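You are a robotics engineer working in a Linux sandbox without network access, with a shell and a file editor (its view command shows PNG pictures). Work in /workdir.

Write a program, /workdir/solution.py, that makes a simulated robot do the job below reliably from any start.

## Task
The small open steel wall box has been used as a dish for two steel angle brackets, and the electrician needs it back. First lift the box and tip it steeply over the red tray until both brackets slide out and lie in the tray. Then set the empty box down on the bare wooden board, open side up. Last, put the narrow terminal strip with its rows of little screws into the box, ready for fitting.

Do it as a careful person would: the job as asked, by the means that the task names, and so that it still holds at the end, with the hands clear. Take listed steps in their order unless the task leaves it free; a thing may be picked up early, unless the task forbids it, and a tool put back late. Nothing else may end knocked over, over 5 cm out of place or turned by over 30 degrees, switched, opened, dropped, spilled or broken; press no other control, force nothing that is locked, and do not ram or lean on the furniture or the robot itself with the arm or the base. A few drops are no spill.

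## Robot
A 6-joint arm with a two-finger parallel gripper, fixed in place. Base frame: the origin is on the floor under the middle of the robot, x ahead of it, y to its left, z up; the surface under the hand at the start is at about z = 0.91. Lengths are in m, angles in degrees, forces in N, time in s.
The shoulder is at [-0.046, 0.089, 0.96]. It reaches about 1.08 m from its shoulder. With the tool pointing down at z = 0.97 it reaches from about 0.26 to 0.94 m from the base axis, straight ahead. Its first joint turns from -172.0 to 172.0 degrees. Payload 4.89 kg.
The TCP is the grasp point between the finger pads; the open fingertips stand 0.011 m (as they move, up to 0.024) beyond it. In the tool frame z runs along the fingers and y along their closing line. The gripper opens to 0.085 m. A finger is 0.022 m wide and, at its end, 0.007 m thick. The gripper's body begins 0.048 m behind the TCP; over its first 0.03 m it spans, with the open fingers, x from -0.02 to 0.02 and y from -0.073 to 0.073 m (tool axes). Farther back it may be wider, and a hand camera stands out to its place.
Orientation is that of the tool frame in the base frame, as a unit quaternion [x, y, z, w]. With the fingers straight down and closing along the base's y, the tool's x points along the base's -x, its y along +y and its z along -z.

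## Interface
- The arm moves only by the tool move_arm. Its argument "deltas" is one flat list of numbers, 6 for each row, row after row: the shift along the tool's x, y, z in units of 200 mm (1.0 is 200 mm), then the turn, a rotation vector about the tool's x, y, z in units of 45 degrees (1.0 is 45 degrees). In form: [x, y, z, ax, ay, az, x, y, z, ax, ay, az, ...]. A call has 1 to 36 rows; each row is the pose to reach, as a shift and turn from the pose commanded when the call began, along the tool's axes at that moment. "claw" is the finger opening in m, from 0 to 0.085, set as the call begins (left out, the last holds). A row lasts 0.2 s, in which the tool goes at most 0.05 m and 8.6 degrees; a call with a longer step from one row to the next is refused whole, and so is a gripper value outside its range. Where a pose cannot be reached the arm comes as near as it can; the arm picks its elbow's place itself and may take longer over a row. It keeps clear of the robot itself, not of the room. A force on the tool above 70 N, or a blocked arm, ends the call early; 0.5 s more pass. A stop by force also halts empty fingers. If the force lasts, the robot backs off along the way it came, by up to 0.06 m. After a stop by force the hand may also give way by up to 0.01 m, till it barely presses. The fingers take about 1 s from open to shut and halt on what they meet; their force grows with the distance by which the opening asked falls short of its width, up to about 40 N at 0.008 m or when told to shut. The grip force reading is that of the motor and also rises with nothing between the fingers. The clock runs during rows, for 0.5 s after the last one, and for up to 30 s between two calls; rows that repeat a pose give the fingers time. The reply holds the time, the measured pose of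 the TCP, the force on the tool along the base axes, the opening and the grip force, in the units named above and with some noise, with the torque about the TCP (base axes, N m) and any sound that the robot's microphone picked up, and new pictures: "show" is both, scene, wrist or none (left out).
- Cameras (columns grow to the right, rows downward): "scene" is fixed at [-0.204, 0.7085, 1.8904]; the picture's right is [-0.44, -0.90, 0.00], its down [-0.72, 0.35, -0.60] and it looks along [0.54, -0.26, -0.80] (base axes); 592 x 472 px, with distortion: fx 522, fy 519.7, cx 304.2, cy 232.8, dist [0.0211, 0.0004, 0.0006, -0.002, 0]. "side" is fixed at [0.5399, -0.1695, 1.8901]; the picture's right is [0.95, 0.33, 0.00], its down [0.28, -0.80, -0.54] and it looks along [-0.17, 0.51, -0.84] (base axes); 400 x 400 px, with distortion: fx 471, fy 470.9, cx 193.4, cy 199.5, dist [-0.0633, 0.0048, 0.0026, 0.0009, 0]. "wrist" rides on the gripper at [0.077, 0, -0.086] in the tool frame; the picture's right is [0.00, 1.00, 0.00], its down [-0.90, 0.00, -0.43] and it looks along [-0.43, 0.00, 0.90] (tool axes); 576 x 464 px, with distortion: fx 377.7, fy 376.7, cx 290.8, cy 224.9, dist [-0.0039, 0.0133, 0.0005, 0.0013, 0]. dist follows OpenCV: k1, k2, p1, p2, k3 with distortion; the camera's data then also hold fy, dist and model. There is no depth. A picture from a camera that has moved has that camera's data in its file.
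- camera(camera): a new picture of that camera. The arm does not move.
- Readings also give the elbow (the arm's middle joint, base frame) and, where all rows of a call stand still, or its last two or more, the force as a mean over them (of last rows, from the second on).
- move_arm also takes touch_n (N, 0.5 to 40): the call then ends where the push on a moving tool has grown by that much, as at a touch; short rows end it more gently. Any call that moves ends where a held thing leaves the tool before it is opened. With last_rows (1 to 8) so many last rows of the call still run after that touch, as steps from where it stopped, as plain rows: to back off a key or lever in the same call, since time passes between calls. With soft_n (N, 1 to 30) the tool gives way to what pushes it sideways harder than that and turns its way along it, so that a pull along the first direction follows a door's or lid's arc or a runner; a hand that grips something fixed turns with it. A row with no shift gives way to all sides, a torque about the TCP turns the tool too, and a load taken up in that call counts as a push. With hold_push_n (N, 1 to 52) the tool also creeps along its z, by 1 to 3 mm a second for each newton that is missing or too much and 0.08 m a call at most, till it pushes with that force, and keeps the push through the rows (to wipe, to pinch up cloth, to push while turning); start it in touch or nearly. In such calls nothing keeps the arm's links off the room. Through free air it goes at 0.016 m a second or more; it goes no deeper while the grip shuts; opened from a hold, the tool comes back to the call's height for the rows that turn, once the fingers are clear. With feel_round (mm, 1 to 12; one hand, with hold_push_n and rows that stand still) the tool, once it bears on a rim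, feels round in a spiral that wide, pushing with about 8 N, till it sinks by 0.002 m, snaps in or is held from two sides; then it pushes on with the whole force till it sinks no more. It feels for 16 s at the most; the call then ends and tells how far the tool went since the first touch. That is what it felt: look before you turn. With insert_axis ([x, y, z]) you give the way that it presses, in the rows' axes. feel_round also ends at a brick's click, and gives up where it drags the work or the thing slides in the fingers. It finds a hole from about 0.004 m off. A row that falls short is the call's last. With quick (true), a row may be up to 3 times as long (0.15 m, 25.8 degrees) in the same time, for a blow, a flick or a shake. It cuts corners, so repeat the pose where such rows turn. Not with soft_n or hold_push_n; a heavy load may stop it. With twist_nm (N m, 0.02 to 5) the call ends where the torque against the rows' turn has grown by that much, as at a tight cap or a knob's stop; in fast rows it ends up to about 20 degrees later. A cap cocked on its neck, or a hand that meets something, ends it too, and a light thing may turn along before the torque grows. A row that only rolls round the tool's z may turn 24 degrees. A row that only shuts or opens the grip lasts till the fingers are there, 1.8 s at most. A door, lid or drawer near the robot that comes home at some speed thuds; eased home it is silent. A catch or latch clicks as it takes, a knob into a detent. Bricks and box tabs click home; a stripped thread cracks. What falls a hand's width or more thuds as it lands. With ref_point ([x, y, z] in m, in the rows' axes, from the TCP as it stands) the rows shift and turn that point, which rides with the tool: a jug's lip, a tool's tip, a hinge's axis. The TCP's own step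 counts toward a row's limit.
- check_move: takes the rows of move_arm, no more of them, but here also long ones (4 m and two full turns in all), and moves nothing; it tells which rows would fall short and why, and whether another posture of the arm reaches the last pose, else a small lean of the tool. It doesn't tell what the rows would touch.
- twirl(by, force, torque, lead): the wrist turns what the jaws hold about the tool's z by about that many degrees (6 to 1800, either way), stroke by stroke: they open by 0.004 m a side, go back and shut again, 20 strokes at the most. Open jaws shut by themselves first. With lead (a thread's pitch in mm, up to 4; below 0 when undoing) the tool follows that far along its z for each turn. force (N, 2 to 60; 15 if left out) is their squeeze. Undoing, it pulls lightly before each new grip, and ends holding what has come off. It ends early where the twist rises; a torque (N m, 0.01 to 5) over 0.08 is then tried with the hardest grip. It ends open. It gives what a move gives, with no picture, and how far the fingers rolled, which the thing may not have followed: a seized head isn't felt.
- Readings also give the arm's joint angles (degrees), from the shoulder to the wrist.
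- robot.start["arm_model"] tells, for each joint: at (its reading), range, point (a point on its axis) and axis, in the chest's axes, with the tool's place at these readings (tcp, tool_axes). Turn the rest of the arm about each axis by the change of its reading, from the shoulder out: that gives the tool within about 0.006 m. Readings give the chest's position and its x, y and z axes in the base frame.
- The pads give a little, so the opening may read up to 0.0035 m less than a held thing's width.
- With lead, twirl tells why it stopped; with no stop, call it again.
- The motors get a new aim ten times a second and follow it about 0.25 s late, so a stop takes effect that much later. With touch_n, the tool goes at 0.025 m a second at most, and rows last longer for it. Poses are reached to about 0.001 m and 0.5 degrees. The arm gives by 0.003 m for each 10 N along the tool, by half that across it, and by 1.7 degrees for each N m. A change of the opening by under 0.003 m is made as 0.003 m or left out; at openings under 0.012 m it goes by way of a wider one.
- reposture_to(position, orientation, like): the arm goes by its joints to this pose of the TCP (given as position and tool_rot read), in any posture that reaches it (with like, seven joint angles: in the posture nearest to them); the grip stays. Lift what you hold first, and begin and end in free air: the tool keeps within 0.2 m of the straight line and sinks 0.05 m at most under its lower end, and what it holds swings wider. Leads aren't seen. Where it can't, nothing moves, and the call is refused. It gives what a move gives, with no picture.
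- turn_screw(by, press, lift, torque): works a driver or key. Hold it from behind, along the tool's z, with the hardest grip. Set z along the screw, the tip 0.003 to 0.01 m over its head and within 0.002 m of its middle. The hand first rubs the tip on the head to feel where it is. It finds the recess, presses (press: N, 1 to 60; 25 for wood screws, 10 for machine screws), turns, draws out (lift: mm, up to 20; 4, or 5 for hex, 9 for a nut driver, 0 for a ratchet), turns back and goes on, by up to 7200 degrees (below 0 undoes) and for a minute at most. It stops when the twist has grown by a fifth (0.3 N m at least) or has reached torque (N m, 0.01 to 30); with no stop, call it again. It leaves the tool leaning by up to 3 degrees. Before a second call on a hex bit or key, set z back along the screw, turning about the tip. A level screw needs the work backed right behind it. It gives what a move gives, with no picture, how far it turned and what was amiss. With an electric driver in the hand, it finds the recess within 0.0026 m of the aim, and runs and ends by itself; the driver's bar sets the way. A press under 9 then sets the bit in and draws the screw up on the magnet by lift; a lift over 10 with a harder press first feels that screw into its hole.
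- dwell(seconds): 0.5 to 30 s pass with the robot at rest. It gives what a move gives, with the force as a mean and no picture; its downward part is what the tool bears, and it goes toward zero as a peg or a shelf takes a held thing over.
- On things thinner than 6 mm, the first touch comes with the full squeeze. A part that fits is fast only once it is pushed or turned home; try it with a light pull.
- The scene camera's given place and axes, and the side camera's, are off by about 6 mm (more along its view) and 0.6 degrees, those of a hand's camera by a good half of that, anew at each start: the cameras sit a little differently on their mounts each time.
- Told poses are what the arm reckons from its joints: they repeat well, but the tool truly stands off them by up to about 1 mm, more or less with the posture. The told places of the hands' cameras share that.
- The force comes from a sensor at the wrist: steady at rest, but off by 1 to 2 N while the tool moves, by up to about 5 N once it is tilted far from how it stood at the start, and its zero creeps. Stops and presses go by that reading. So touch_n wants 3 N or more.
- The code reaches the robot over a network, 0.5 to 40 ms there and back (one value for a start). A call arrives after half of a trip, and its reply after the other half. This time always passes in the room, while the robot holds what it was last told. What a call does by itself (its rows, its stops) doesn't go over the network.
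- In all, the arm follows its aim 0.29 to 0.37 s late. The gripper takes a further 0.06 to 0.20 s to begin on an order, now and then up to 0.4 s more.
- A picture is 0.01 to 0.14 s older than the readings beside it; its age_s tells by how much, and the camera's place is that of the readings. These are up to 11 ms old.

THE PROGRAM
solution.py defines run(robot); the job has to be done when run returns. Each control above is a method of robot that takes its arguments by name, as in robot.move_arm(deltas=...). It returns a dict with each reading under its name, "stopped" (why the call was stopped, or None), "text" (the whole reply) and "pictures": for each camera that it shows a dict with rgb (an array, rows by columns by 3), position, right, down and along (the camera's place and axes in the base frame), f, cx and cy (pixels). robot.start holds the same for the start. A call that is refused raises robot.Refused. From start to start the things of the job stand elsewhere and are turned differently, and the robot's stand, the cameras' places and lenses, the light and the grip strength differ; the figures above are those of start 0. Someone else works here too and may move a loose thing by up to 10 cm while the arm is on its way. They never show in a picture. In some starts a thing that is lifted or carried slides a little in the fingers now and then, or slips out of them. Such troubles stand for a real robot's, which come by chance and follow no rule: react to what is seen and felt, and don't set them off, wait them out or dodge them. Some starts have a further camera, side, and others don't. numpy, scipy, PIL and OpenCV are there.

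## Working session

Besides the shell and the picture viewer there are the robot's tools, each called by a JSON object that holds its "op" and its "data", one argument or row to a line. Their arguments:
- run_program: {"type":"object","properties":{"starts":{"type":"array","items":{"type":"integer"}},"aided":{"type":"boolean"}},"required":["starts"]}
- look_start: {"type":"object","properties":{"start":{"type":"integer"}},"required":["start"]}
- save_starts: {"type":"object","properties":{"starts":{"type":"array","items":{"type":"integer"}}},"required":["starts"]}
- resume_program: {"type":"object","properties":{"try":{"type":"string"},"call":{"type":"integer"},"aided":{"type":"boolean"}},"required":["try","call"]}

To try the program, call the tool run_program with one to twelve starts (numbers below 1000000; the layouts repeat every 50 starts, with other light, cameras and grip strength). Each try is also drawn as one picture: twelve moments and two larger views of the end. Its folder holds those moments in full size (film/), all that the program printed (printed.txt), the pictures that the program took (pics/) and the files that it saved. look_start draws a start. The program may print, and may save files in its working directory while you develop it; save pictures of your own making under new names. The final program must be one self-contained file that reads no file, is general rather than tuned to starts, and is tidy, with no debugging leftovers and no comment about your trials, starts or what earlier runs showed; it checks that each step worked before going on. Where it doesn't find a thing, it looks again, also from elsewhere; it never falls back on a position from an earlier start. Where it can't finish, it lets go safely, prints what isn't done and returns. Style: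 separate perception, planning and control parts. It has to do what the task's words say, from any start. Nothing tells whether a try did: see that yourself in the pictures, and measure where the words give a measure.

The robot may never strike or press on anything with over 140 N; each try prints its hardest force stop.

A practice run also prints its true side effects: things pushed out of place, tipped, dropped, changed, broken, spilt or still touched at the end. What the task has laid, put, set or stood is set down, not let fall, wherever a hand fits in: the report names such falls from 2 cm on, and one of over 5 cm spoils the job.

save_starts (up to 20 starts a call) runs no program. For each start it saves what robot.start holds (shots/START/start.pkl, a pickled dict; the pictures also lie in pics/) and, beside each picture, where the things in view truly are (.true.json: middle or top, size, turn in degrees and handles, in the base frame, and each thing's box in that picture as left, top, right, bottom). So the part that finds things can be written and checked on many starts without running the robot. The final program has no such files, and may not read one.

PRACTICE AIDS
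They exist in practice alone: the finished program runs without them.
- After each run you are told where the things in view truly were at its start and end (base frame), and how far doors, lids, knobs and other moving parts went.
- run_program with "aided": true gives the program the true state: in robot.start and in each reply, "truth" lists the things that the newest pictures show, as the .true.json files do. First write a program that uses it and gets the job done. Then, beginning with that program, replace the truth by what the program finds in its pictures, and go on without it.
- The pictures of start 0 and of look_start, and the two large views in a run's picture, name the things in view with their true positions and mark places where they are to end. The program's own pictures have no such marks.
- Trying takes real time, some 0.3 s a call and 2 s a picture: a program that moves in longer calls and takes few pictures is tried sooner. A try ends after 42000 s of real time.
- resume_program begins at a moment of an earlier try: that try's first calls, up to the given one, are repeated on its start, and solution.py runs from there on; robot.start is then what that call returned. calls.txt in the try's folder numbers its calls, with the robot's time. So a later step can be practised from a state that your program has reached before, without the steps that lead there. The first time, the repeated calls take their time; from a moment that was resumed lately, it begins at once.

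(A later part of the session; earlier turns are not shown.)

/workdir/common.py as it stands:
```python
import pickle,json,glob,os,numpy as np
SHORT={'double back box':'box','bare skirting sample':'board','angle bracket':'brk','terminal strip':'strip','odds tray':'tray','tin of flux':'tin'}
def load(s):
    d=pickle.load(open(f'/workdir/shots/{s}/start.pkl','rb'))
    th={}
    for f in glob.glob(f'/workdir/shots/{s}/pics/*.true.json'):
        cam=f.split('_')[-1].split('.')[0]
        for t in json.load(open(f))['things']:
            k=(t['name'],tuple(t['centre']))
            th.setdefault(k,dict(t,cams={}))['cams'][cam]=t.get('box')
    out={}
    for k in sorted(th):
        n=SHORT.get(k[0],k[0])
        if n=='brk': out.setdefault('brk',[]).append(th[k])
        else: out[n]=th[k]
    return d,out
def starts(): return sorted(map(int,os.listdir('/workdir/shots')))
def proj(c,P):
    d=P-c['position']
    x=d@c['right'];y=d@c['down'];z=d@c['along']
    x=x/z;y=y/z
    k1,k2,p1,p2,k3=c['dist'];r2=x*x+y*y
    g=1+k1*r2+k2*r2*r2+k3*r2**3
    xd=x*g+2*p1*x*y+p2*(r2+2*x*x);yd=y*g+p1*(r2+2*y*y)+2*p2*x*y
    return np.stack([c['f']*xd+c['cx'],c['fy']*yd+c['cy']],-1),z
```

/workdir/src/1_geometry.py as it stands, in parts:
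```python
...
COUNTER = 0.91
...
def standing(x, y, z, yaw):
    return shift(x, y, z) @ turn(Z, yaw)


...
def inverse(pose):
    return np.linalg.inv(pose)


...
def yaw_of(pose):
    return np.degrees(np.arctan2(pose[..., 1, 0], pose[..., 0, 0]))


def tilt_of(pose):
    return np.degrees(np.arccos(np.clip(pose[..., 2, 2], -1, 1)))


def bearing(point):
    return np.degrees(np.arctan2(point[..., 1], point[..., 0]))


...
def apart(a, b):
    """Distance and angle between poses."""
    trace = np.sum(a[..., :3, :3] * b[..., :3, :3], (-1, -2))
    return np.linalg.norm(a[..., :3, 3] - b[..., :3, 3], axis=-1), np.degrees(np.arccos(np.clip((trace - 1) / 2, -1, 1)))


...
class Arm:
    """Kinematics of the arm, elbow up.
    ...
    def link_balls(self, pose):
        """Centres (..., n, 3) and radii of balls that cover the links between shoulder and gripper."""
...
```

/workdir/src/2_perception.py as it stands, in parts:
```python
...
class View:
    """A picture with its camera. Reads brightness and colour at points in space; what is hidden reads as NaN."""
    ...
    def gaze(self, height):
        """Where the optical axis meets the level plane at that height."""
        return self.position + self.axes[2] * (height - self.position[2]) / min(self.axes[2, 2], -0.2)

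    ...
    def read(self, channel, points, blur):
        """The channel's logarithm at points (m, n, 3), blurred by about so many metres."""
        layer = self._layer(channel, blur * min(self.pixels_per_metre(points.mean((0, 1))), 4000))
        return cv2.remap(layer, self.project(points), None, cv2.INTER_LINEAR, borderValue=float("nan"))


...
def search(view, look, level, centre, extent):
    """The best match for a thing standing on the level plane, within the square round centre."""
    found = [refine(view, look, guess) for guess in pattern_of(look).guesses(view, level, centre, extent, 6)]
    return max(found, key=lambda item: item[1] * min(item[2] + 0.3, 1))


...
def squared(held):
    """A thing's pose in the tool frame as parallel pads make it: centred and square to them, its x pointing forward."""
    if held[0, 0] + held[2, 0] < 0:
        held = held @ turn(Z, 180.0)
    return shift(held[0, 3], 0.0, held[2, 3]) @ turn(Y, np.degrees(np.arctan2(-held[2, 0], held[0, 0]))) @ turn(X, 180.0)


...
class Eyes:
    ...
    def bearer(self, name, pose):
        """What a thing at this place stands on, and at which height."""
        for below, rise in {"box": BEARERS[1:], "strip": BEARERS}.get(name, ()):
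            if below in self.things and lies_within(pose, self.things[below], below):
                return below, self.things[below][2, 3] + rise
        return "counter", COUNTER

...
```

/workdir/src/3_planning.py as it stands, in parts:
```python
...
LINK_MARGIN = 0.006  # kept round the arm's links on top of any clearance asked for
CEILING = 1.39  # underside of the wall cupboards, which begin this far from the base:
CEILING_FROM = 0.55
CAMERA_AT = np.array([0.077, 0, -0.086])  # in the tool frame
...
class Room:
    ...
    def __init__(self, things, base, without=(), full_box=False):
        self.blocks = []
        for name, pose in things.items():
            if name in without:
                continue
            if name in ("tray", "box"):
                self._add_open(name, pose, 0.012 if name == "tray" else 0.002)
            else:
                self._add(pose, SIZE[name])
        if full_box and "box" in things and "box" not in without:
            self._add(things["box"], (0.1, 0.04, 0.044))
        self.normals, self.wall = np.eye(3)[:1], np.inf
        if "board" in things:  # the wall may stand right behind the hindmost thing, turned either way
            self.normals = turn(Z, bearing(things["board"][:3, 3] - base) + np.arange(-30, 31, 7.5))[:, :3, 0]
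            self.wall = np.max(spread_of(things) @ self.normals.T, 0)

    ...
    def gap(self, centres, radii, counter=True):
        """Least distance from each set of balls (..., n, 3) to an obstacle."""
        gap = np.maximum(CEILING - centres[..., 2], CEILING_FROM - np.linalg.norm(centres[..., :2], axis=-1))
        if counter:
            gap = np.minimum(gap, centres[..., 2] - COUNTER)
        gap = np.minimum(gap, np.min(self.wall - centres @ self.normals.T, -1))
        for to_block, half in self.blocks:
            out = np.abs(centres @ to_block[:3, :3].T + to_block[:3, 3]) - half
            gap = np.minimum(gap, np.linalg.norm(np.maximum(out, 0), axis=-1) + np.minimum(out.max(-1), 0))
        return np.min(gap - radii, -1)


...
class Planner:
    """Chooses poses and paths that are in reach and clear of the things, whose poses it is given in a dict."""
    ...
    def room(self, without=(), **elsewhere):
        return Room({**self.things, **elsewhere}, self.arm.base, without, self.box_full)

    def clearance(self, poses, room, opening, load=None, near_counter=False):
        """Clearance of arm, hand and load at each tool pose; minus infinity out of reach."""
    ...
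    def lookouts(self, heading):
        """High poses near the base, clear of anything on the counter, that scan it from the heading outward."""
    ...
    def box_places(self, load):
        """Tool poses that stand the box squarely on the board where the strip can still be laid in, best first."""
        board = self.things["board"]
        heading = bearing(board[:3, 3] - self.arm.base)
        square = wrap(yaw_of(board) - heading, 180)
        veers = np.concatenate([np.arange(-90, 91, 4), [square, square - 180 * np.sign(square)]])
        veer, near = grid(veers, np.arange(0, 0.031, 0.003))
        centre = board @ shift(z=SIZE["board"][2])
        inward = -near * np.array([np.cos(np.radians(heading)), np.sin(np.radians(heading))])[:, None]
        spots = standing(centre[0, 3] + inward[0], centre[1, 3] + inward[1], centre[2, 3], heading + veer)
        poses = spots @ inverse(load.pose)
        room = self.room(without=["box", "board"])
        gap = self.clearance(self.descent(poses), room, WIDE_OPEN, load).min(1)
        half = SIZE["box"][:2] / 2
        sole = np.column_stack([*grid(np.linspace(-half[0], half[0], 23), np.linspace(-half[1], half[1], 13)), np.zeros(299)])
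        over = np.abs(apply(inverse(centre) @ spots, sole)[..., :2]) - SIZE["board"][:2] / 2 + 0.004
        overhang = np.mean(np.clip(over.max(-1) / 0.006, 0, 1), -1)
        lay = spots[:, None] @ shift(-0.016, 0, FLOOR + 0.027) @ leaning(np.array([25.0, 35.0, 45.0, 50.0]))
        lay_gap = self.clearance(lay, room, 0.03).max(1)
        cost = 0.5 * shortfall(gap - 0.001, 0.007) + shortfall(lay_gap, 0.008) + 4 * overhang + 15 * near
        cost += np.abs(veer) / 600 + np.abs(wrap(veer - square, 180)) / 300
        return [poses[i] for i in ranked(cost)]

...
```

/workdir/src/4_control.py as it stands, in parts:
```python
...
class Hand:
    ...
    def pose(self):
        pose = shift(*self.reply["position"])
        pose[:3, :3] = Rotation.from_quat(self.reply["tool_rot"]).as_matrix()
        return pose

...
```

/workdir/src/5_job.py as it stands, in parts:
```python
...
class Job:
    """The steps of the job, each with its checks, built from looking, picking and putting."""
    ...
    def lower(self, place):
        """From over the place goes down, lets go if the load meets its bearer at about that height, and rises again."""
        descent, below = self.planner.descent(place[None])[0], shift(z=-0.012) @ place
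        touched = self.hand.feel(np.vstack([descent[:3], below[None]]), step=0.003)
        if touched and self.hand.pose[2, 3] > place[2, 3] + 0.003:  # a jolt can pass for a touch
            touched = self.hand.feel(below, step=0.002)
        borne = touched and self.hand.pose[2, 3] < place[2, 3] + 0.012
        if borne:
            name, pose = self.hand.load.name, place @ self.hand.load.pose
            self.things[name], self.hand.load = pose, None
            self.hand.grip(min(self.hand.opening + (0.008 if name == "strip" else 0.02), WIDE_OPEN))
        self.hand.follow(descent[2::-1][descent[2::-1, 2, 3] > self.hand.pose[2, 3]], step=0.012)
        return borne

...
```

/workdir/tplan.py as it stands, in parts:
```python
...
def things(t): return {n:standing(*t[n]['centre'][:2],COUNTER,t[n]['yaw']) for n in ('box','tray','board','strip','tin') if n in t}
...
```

```bash
cd /workdir && ls src && cat fake.py | head -60 && cat > devtail.py <<'E'


import json as _json, sys as _sys, time as _time, traceback as _tb
class _Logged:
    def __init__(s,r):
        s.r=r; s.start=r.start; s.Refused=r.Refused; s.n=0; s.log=[]; s.f=open('trace.txt','w'); s.t=_time.process_time(); s.note('start',r.start,{},'')
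    def note(s,name,rep,kw,tag):
        if name=='check_move':
            if 'fall short' in rep['text']: s.f.write(f"#{s.n} {tag} CHECK {rep['text'][:200]!r}\n")
        elif name=='camera': s.f.write(f"#{s.n} {tag} picture\n")
        else: s.f.write(f"#{s.n} {tag} t={rep.get('clock')} cpu={_time.process_time()-s.t:.0f} p={rep.get('position')} op={rep.get('opening')} F={rep.get('force')} { {k:v for k,v in kw.items() if k!='deltas'} or ''} {(rep.get('stopped') or '')[:60]} {rep.get('sound','')}\n")
        s.f.flush()
        s.log.append(dict(n=s.n,tag=tag,name=name,rep={k:v for k,v in rep.items() if k!='pictures'},cams=list(rep.get('pictures') or {})))
        _json.dump(s.log,open('log.json','w'))
    def __getattr__(s,name):
        def f(**kw):
            tag='/'.join(x.name for x in _tb.extract_stack() if hasattr(Job,x.name) and x.name not in('run','look','look_from','__init__'))
            rep=getattr(s.r,name)(**kw); s.n+=1; s.note(name,rep,kw,tag); return rep
        return f
def run(robot):
    R=_Logged(robot); np.set_printoptions(precision=4,suppress=True,linewidth=200)
    def traced(cls,meth,show):
        orig=getattr(cls,meth)
        def f(*a,**k):
            r=orig(*a,**k); R.f.write('     '+meth+' '+show(r,*a,**k)+'\n'); return r
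        setattr(cls,meth,f)
    P=lambda p:'None' if p is None else f"{p[:3,3]} yaw {yaw_of(p):.1f} tilt {tilt_of(p):.1f}"
    traced(Eyes,'find',lambda r,s,v,n,roughly=False:f"{n} {'rough ' if roughly else ''}{s.looks[n]+' '+P(s.things[n]) if r else 'no'}")
    traced(Eyes,'confirm',lambda r,s,v,n:f"{n} {r}")
    traced(Eyes,'in_hand',lambda r,s,v,n,t,h:f"{n} {'None' if r is None else ((inverse(h)@r)[:3,3]*1000).round(1).tolist()+[round(float(apart(h,squared(r))[1]),1)]}")
    Job(R).run()
E
cat > build.sh <<'E'
#!/bin/sh
cd /workdir; cat src/1_geometry.py src/2_perception.py src/3_planning.py src/4_control.py src/5_job.py > solution.py
[ "$1" = final ] || cat devtail.py >> solution.py
python -c "import ast;ast.parse(open('solution.py').read())"
E
chmod +x build.sh; ./build.sh; wc solution.py
```

```text
1_geometry.py
2_perception.py
3_planning.py
4_control.py
5_job.py
"""kinematic stand-in: only checks planning logic"""
import sys,numpy as np,time,io,contextlib
from scipy.spatial.transform import Rotation
from common import load
import solution as S
LONG={v:k for k,v in S.NAMES.items()}
class Fake:
    class Refused(Exception): pass
    def __init__(s,n):
        s.start,t=load(n); s.T={k:S.standing(*t[k]['centre'][:2],.91,t[k]['yaw']) for k in LONG if k in t}
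        s.pose=S.shift(*s.start['position']); s.pose[:3,:3]=Rotation.from_quat(s.start['tool_rot']).as_matrix(); s.op=.085; s.held=None; s.start['truth']=s.truth(); s.t=0; s.arm=S.Arm(s.start)
    def truth(s): return [dict(name=LONG[k],centre=list((p@[0,0,S.SIZE[k][2]/2,1])[:3]),yaw=float(S.yaw_of(p)),tilt=0,foot_top_z=[p[2,3],0]) for k,p in s.T.items()]
    def rep(s,**k): return dict(position=s.pose[:3,3].tolist(),tool_rot=Rotation.from_matrix(s.pose[:3,:3]).as_quat().tolist(),opening=s.op,stopped=None,text='',**k)
    def camera(s,camera): return s.rep(pictures={camera:1},truth=s.truth())
    def check_move(s,deltas): return s.rep()
    def dwell(s,seconds): return s.rep()
    def move_arm(s,deltas,claw=None,**k):
        d=np.reshape(deltas,(-1,6)); s.t+=len(d)*.2+.5
        L=S.shift(*(d[:,:3]*.2).T); L[:,:3,:3]=Rotation.from_rotvec(d[:,3:]*45,degrees=True).as_matrix()
        s.pose=s.pose@L[-1]
        if s.held: s.T[s.held[0]]=s.pose@s.held[1]
        if claw is not None:
            s.op=claw; s.held=None
            if claw==0:
                n=min(('box','strip'),key=lambda n:np.linalg.norm(s.T[n][:3,3]-s.pose[:3,3])); s.op=S.SIZE[n][1]; s.held=(n,S.inverse(s.pose)@s.T[n])
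        return s.rep()
for n in eval(sys.argv[1]):
    f=Fake(n); t=time.time(); o=io.StringIO()
    with contextlib.redirect_stdout(o): S.run(f)
    print(n,f'{f.t:.0f}s cpu {time.time()-t:.1f}',[l for l in o.getvalue().split('\n') if 'FAIL' in l])
 1271  7591 64148 solution.py
```

{"op": "run_program", "data": {
  "starts": [22,23]
}}

```text
start 22: the program ran to its end; ended at 20 s after 10 calls; force stops 0; side effects: none; picture: runs/011_start22/film.png
truly, at the start (base frame, m): double back box middle [0.556, 0.598, 0.926], turned 45.0 degrees; odds tray middle [0.371, 0.766, 0.94], turned -174.0 degrees; angle bracket middle [0.535, 0.577, 0.934], turned 45.0 degrees; angle bracket middle [0.577, 0.619, 0.934], turned 45.0 degrees; bare skirting sample middle [0.737, 0.762, 0.919], turned -39.0 degrees; terminal strip middle [0.646, 0.335, 0.918], turned -3.0 degrees
truly, at the end (base frame, m): double back box middle [0.556, 0.598, 0.926], turned 45.0 degrees; odds tray middle [0.371, 0.766, 0.94], turned -174.0 degrees; angle bracket middle [0.535, 0.577, 0.934], turned 45.0 degrees; angle bracket middle [0.577, 0.619, 0.934], turned 45.0 degrees; bare skirting sample middle [0.737, 0.762, 0.919], turned -39.0 degrees; terminal strip middle [0.646, 0.335, 0.918], turned -3.0 degrees
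truly, parts that move: oven mode dial turns from 0 (shut) to 270 (open) degrees: 0 at the start, 0 to 0 on the way, 0 at the end
Not found: box, board, strip
Not done: tip the brackets into the tray; stand the box on the board; lay the strip in the box

start 23: the program ran to its end; ended at 24 s after 18 calls; force stops 0; side effects: none; picture: runs/011_start23/film.png
truly, at the start (base frame, m): double back box middle [0.451, 0.581, 0.926], turned 45.0 degrees; odds tray middle [0.366, 0.761, 0.94], turned 50.0 degrees; angle bracket middle [0.43, 0.56, 0.934], turned 45.0 degrees; angle bracket middle [0.472, 0.602, 0.934], turned 45.0 degrees; bare skirting sample middle [0.69, 0.773, 0.919], turned -141.0 degrees; terminal strip middle [0.714, 0.457, 0.918], turned -175.0 degrees
truly, at the end (base frame, m): double back box middle [0.451, 0.581, 0.926], turned 45.0 degrees; odds tray middle [0.366, 0.761, 0.94], turned 50.0 degrees; angle bracket middle [0.43, 0.56, 0.934], turned 45.0 degrees; angle bracket middle [0.472, 0.602, 0.934], turned 45.0 degrees; bare skirting sample middle [0.69, 0.773, 0.919], turned -141.0 degrees; terminal strip middle [0.714, 0.457, 0.918], turned -175.0 degrees; oven mode dial middle [0.689, 0.167, 0.809], turned to 0.0 degrees (shut 0.0, open 270.0)
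truly, parts that move: oven mode dial turns from 0 (shut) to 270 (open) degrees: 0 at the start, 0 to 0 on the way, 0 at the end
Not found: board
Not done: tip the brackets into the tray; stand the box on the board; lay the strip in the box
```

```bash
cd /workdir && head -30 runs/011_start22/trace.txt | cut -c1-200; cat > t11.py <<'E'
from common import load
import numpy as np
for f in ('1_geometry','2_perception','3_planning'): exec(open(f'src/{f}.py').read())
np.set_printoptions(precision=3,suppress=True,linewidth=200)
st,t=load(22); arm=Arm(st); T={}; P=Planner(arm,T); h=bearing(View(st['pictures']['scene']).gaze(COUNTER)-arm.base)
L=P.lookouts(h); print(P.clearance(np.array(L),P.room(),.085)); print([l[:3,3] for l in L[:2]]); print(arm.link_balls(L[1])[0][:,2].max(),arm.link_balls(L[0])[0])
E
python t11.py
```

```text
#0  t=0.0 cpu=0 p=[0.465, 0.1505, 1.2843] op=0.0851 F=[0.0, 0.0, 0.0]   
#2 survey/go t=5.0 cpu=0 p=[0.0764, 0.5538, 1.2004] op=0.0851 F=[-0.9, -0.9, 0.5]   
#3 survey picture
     find box rough no
     find tray rough tray [0.372  0.7645 0.91  ] yaw 6.0 tilt 0.0
     find board rough no
     find strip rough no
     find tin rough no
#5 survey/go t=8.6 cpu=2 p=[0.1096, 0.6673, 1.1835] op=0.0851 F=[-3.4, -1.9, 0.5]   
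#6 survey picture
     find box rough no
     find board rough no
     find strip rough no
     find tin rough no
#8 survey/go t=15.4 cpu=4 p=[0.6233, 0.3623, 1.1831] op=0.0851 F=[-3.2, -1.1, 0.6]   
#9 survey/go t=20.3 cpu=4 p=[0.6883, -0.2315, 1.1828] op=0.0851 F=[-2.1, -0.3, -0.9]   
#10 survey picture
     find box rough no
     find board rough no
     find strip rough no
     find tin rough no
[ 0.005  0.006  0.006  0.008 -0.005  0.006  0.006 -0.012  0.03   0.011 -0.01   0.006]
[array([0.444, 0.4  , 1.2  ]), array([0.543, 0.463, 1.183])]
1.383399759278074 [[-0.043  0.094  1.212]
 [-0.049  0.089  1.268]
 [-0.056  0.085  1.324]
 [-0.063  0.081  1.38 ]
 [-0.003 -0.016  1.38 ]
 [-0.026  0.021  1.38 ]
 [-0.048  0.057  1.38 ]
 [-0.071  0.093  1.38 ]
 [ 0.047 -0.     1.378]
 [ 0.083  0.023  1.376]
 [ 0.119  0.045  1.373]
 [ 0.155  0.068  1.371]
 [ 0.191  0.091  1.369]
 [ 0.227  0.114  1.367]
 [ 0.263  0.136  1.364]
 [ 0.299  0.159  1.362]
 [ 0.336  0.182  1.36 ]
 [ 0.345  0.168  1.36 ]
 [ 0.325  0.198  1.36 ]
 [ 0.306  0.228  1.36 ]
 [ 0.287  0.259  1.36 ]
 [ 0.268  0.289  1.36 ]
 [ 0.259  0.284  1.354]
 [ 0.289  0.303  1.375]
 [ 0.32   0.322  1.395]
 [ 0.35   0.341  1.416]]
```

```bash
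cd /workdir && python - <<'E'
s=open('src/3_planning.py').read()
s=s.replace("which begin this far from the base:\nCEILING_FROM = 0.55","which begin this far from the arm's base:\nCEILING_FROM = 0.62")
s=s.replace("        self.blocks = []\n","        self.base, self.blocks = base, []\n")
s=s.replace("np.linalg.norm(centres[..., :2], axis=-1))","np.linalg.norm(centres[..., :2] - self.base[:2], axis=-1))")
open('src/3_planning.py','w').write(s)
E
python t11.py | head -1; ./build.sh
```

```text
[0.041 0.061 0.061 0.041 0.041 0.061 0.061 0.041 0.041 0.061 0.041 0.061]
```

{"op": "run_program", "data": {
  "starts": [22,23]
}}

```text
start 22: the program ran to its end; ended at 124 s after 74 calls; force stops 0; side effects: none; picture: runs/012_start22/film.png
truly, at the start (base frame, m): double back box middle [0.556, 0.598, 0.926], turned 45.0 degrees; odds tray middle [0.371, 0.766, 0.94], turned -174.0 degrees; angle bracket middle [0.535, 0.577, 0.934], turned 45.0 degrees; angle bracket middle [0.577, 0.619, 0.934], turned 45.0 degrees; bare skirting sample middle [0.737, 0.762, 0.919], turned -39.0 degrees; terminal strip middle [0.646, 0.335, 0.918], turned -3.0 degrees
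truly, at the end (base frame, m): double back box middle [0.724, 0.745, 0.944], turned -6.0 degrees; odds tray middle [0.371, 0.766, 0.94], turned -174.0 degrees; angle bracket middle [0.384, 0.721, 0.934], turned 158.0 degrees; angle bracket middle [0.344, 0.733, 0.934], turned -2.0 degrees; bare skirting sample middle [0.737, 0.762, 0.919], turned -39.0 degrees; terminal strip middle [0.724, 0.744, 0.94], turned -6.0 degrees
truly, parts that move: far top drawer slides from 0 (shut) to 420 (open) mm: 0 at the start, 0 to 0 on the way, 0 at the end; far middle drawer slides from 0 (shut) to 420 (open) mm: 0 at the start, 0 to 0 on the way, 0 at the end; oven mode dial turns from 0 (shut) to 270 (open) degrees: 0 at the start, 0 to 0 on the way, 0 at the end
brackets 2

start 23: the program ran to its end; ended at 139 s after 85 calls; force stops 0; side effects: none; picture: runs/012_start23/film.png
truly, at the start (base frame, m): double back box middle [0.451, 0.581, 0.926], turned 45.0 degrees; odds tray middle [0.366, 0.761, 0.94], turned 50.0 degrees; angle bracket middle [0.43, 0.56, 0.934], turned 45.0 degrees; angle bracket middle [0.472, 0.602, 0.934], turned 45.0 degrees; bare skirting sample middle [0.69, 0.773, 0.919], turned -141.0 degrees; terminal strip middle [0.714, 0.457, 0.918], turned -175.0 degrees
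truly, at the end (base frame, m): double back box middle [0.691, 0.771, 0.944], turned 32.0 degrees; odds tray middle [0.366, 0.762, 0.94], turned 50.0 degrees; angle bracket middle [0.311, 0.704, 0.934], turned -132.0 degrees; angle bracket middle [0.326, 0.794, 0.934], turned -53.0 degrees; bare skirting sample middle [0.69, 0.773, 0.919], turned -141.0 degrees; terminal strip middle [0.691, 0.77, 0.94], turned -149.0 degrees; far top drawer middle [0.533, 0.651, 0.759], slid to 0.0 (shut 0.0, open 0.42)
truly, parts that move: far top drawer slides from 0 (shut) to 420 (open) mm: 0 at the start, 0 to 0 on the way, 0 at the end; oven mode dial turns from 0 (shut) to 270 (open) degrees: 0 at the start, 0 to 0 on the way, 0 at the end; far middle drawer slides from 0 (shut) to 420 (open) mm: 0 at the start, 0 to 0 on the way, 0 at the end
brackets 4
```

```bash
cd /workdir && cut -c1-170 runs/012_start23/trace.txt | grep -v "rough no" | grep -v picture
```

```text
#0  t=0.0 cpu=0 p=[0.0024, 0.3879, 1.2953] op=0.0852 F=[0.0, 0.0, 0.0]   
#2 survey/go t=4.5 cpu=0 p=[0.2042, 0.5346, 1.201] op=0.0852 F=[-1.3, 1.0, -0.6]   
     find box rough box [0.4521 0.5807 0.91  ] yaw 45.0 tilt 0.0
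     find tray rough tray [0.3664 0.7613 0.91  ] yaw 50.5 tilt 0.0
#5 survey/go t=8.5 cpu=2 p=[0.2611, 0.6381, 1.1832] op=0.0852 F=[-2.1, 0.9, -1.0]   
     find board rough board [0.6926 0.7732 0.91  ] yaw 39.3 tilt 0.0
#8 survey/go t=13.0 cpu=5 p=[0.0304, 0.6684, 1.183] op=0.0852 F=[-1.3, 0.5, -0.9]   
#11 survey/go t=16.8 cpu=7 p=[0.0121, 0.5517, 1.2009] op=0.0852 F=[-0.3, 0.6, -0.8]   
#14 survey/go t=22.1 cpu=9 p=[0.3788, 0.4532, 1.2003] op=0.0852 F=[-1.0, 1.1, -0.9]   
#17 survey/go t=25.7 cpu=11 p=[0.4674, 0.5309, 1.1831] op=0.0852 F=[-2.5, 1.1, -0.7]   
     find tin rough tin [0.6844 0.5449 0.91  ] yaw 44.4 tilt 0.0
#20 survey/go t=30.2 cpu=13 p=[0.6369, 0.3394, 1.1833] op=0.0852 F=[-2.8, 1.8, -0.9]   
     find strip rough strip [0.7157 0.4558 0.91  ] yaw 5.5 tilt 0.0
#23 empty_box/locate/go t=34.9 cpu=14 p=[0.6489, 0.7199, 1.0824] op=0.0852 F=[-0.6, 0.6, -1.0]   
     find board board [0.69   0.7729 0.91  ] yaw 39.3 tilt 0.0
#26 empty_box/locate/go t=38.2 cpu=14 p=[0.3092, 0.62, 1.1015] op=0.0852 F=[-1.3, 1.3, -1.1]   
     find tray tray [0.3659 0.7607 0.91  ] yaw 50.4 tilt 0.0
#29 empty_box/take_box/locate/go t=40.1 cpu=14 p=[0.4158, 0.5265, 1.0629] op=0.0852 F=[-0.9, 1.1, -0.9]   
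     find box box [0.4518 0.5805 0.91  ] yaw 45.0 tilt 0.0
#32 empty_box/take_box/pick/locate/go t=41.1 cpu=14 p=[0.4156, 0.5267, 1.0627] op=0.0852 F=[-1.3, 0.9, -0.9]   
     find box box [0.4519 0.5807 0.91  ] yaw 45.0 tilt 0.0
#35 empty_box/take_box/pick/go t=42.6 cpu=15 p=[0.4299, 0.5598, 0.9837] op=0.0852 F=[-1.3, 1.2, -0.6]   
     find box box [0.4516 0.5808 0.91  ] yaw 44.9 tilt 0.0
#37 empty_box/take_box/pick/close_on t=46.0 cpu=15 p=[0.4305, 0.5596, 0.9341] op=0.0852 F=[-1.6, 1.1, -0.6] {'touch_n': 4.0}  
     in_hand box [-1.0, -0.2, -0.8, 0.7]
#39 empty_box/take_box/pick/close_on t=49.1 cpu=15 p=[0.4305, 0.5596, 0.9342] op=0.0744 F=[-0.8, 1.7, 1.2] {'claw': 0.0}  
#40 empty_box/take_box/pick/close_on t=50.8 cpu=15 p=[0.4301, 0.5595, 1.0038] op=0.0732 F=[-1.3, 1.4, -3.6]   
#42 empty_box/hold_over_tray/go t=53.9 cpu=16 p=[0.3629, 0.7512, 1.0116] op=0.0732 F=[-0.7, 0.3, -2.4]   
     in_hand box [-1.4, -0.2, -2.2, 0.3]
     find tray no
     confirm tray True
#44 empty_box t=61.4 cpu=16 p=[0.3725, 0.7862, 1.0839] op=0.0732 F=[-0.7, 0.3, -2.7]   
#45 empty_box t=65.3 cpu=16 p=[0.3662, 0.7637, 1.0544] op=0.0732 F=[-2.3, 1.2, -1.7]   
#46 empty_box t=66.6 cpu=16 p=[0.3662, 0.7636, 1.0544] op=0.0732 F=[-2.3, 1.1, -1.9]   
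#47 empty_box t=74.5 cpu=16 p=[0.363, 0.7513, 1.0116] op=0.0732 F=[-0.8, 0.4, -2.1]   
     in_hand box [1.0, -0.3, -0.4, 0.2]
#50 stand_box/locate/go t=79.4 cpu=17 p=[0.7259, 0.5309, 1.1244] op=0.0732 F=[-2.0, 1.7, -2.4]   
     in_hand box [0.8, -1.3, -1.9, 0.0]
     find board board [0.6907 0.7718 0.91  ] yaw 39.8 tilt 0.0
#53 stand_box/put/go t=86.7 cpu=18 p=[0.7095, 0.6409, 1.0601] op=0.0732 F=[-1.2, 1.0, -2.4]   
#54 stand_box/put/go t=93.2 cpu=18 p=[0.6654, 0.755, 1.0065] op=0.0728 F=[-1.6, 1.1, -2.2]   
     in_hand box [1.1, -1.1, -0.8, 1.1]
#56 stand_box/put/lower t=98.2 cpu=18 p=[0.6653, 0.7551, 0.9535] op=0.0728 F=[-1.6, 1.3, -2.2] {'touch_n': 4.0} stopped in row 20: the force on the tool changed by as muc
#57 stand_box/put/lower t=99.8 cpu=18 p=[0.6653, 0.7551, 0.9536] op=0.0852 F=[-1.6, 1.2, -1.0] {'claw': 0.085}  
#58 stand_box/put/lower t=101.5 cpu=18 p=[0.6647, 0.7553, 1.0067] op=0.0852 F=[-1.6, 1.4, -1.1]   
#60 stand_box/check_box/locate/go t=102.9 cpu=18 p=[0.6353, 0.7391, 1.08] op=0.0852 F=[-0.8, 1.3, -1.0]   
     find box box [0.6915 0.7703 0.9272] yaw 31.5 tilt 1.1
#63 lay_strip/pick/locate/go t=106.1 cpu=18 p=[0.6537, 0.4396, 1.0533] op=0.0852 F=[-1.6, 1.6, -1.1]   
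     find strip strip [0.7148 0.4557 0.91  ] yaw 5.2 tilt 0.0
#65 lay_strip/pick t=109.2 cpu=19 p=[0.6535, 0.4394, 1.0535] op=0.0368 F=[-1.2, 1.4, -0.9] {'claw': 0.036}  
#67 lay_strip/pick/go t=110.8 cpu=19 p=[0.7301, 0.4572, 0.9886] op=0.0364 F=[-1.5, 1.0, -0.2]   
     find strip strip [0.7148 0.4559 0.91  ] yaw 4.8 tilt 0.0
#69 lay_strip/pick/close_on t=114.2 cpu=19 p=[0.7297, 0.4569, 0.9384] op=0.0364 F=[-1.5, 1.1, -0.6] {'touch_n': 4.0}  
     in_hand strip [0.6, 0.3, 0.7, 2.5]
#71 lay_strip/pick/close_on t=117.0 cpu=20 p=[0.7296, 0.4569, 0.9383] op=0.02 F=[-1.7, 1.1, -0.6] {'claw': 0.0}  
#72 lay_strip/pick/close_on t=118.7 cpu=20 p=[0.73, 0.4574, 1.0081] op=0.02 F=[-1.4, 1.3, -1.4]   
#74 lay_strip/put/go t=122.0 cpu=20 p=[0.7045, 0.7783, 1.0084] op=0.02 F=[-1.1, 0.9, -1.5]   
     in_hand strip [0.3, 0.2, 0.4, 1.4]
     find box no
     confirm box True
#76 lay_strip/put/lower t=127.8 cpu=21 p=[0.705, 0.7783, 0.9602] op=0.02 F=[-1.0, 1.0, -0.8] {'touch_n': 4.0} stopped in row 19: the force on the tool changed by as much 
#77 lay_strip/put/lower t=129.3 cpu=21 p=[0.705, 0.7783, 0.9602] op=0.028 F=[-0.9, 1.3, -0.6] {'claw': 0.028}  
#78 lay_strip/put/lower t=131.0 cpu=21 p=[0.7043, 0.7783, 1.008] op=0.028 F=[-1.0, 1.4, -1.7]   
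#80 lay_strip/check_box/locate/go t=132.6 cpu=21 p=[0.6351, 0.7368, 1.0806] op=0.028 F=[-0.8, 0.9, -1.0]   
#81 lay_strip/check_box/locate t=135.3 cpu=21 p=[0.635, 0.737, 1.0806] op=0.0852 F=[-0.7, 0.8, -1.2] {'claw': 0.085}  
     find box box [0.6914 0.7702 0.9272] yaw 31.4 tilt 1.1
     find strip strip [0.6923 0.7701 0.9306] yaw 31.5 tilt 0.3
#84 check_tray/locate/go t=138.7 cpu=22 p=[0.2637, 0.6481, 1.1017] op=0.0852 F=[-1.4, 1.2, -1.2]   
     find tray tray [0.3659 0.761  0.91  ] yaw 50.2 tilt 0.0
```

View /workdir/runs/012_start22/film.png

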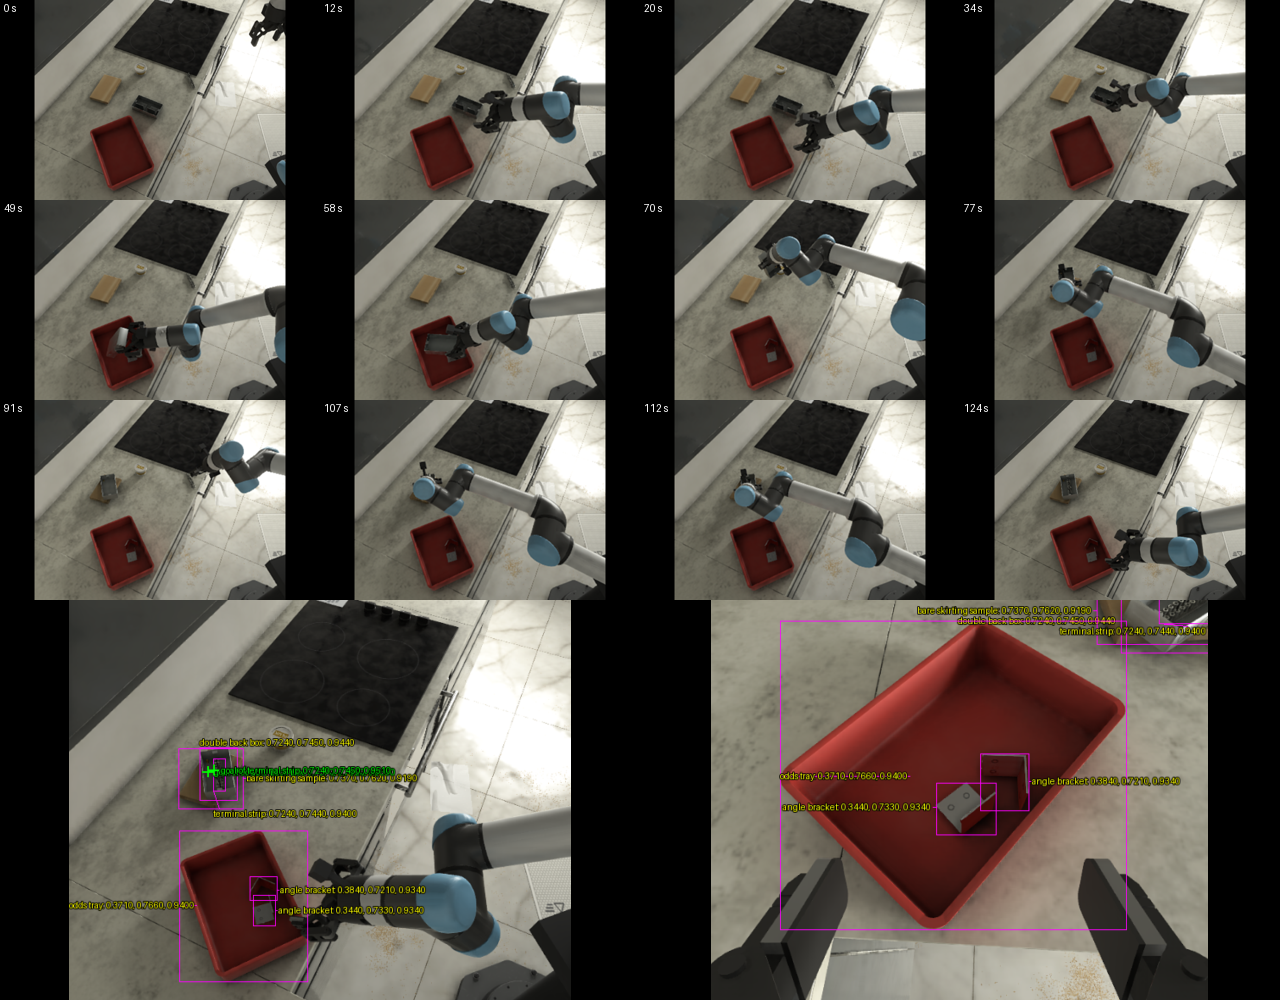

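```bash
cd /workdir && python - <<'E'
s=open('src/3_planning.py').read()
s=s.replace("4 * overhang + 15 * near","4 * overhang + 40 * near")
open('src/3_planning.py','w').write(s)
s=open('src/5_job.py').read()
s=s.replace("            self.things[name], self.hand.load = pose, None\n","            self.things[name] = standing(*pose[:2, 3], self.eyes.bearer(name, pose)[1], yaw_of(pose))\n            self.hand.load = None\n")
open('src/5_job.py','w').write(s)
E
./build.sh
cat > judge.py <<'E'
"""summary of traces: python judge.py 013"""
import sys,glob,re
for d in sorted(glob.glob(f'runs/{sys.argv[1]}_*')):
    t=open(d+'/trace.txt').read().split('\n'); odd=[]; tag=''
    for l in t:
        if l.startswith('#'): tag=' '.join(l.split()[:2])
        if 'CHECK' in l or 'in_hand' in l and 'None' in l or 'confirm' in l and 'False' in l or 'left the' in l or 'blocked' in l: odd.append(tag+':'+(l.strip()[:28] if l[0]!='#' else 'CHECK' if 'CHECK' in l else 'STOP'))
        m=re.search(r'in_hand (\w+) \[(.*)\]',l)
        if m and (max(abs(float(x)) for x in m[2].split(',')[:3])>5 or float(m[2].split(',')[3])>6): odd.append(tag.split()[0]+f' slid {m[1]} [{m[2]}]')
        if re.search(r'find \w+ no',l) and 'locate' in tag: odd.append(tag.split()[0]+l[4:])
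    print(d[9:],'; '.join(odd)[:900])
E
```

```text
(no output)
```

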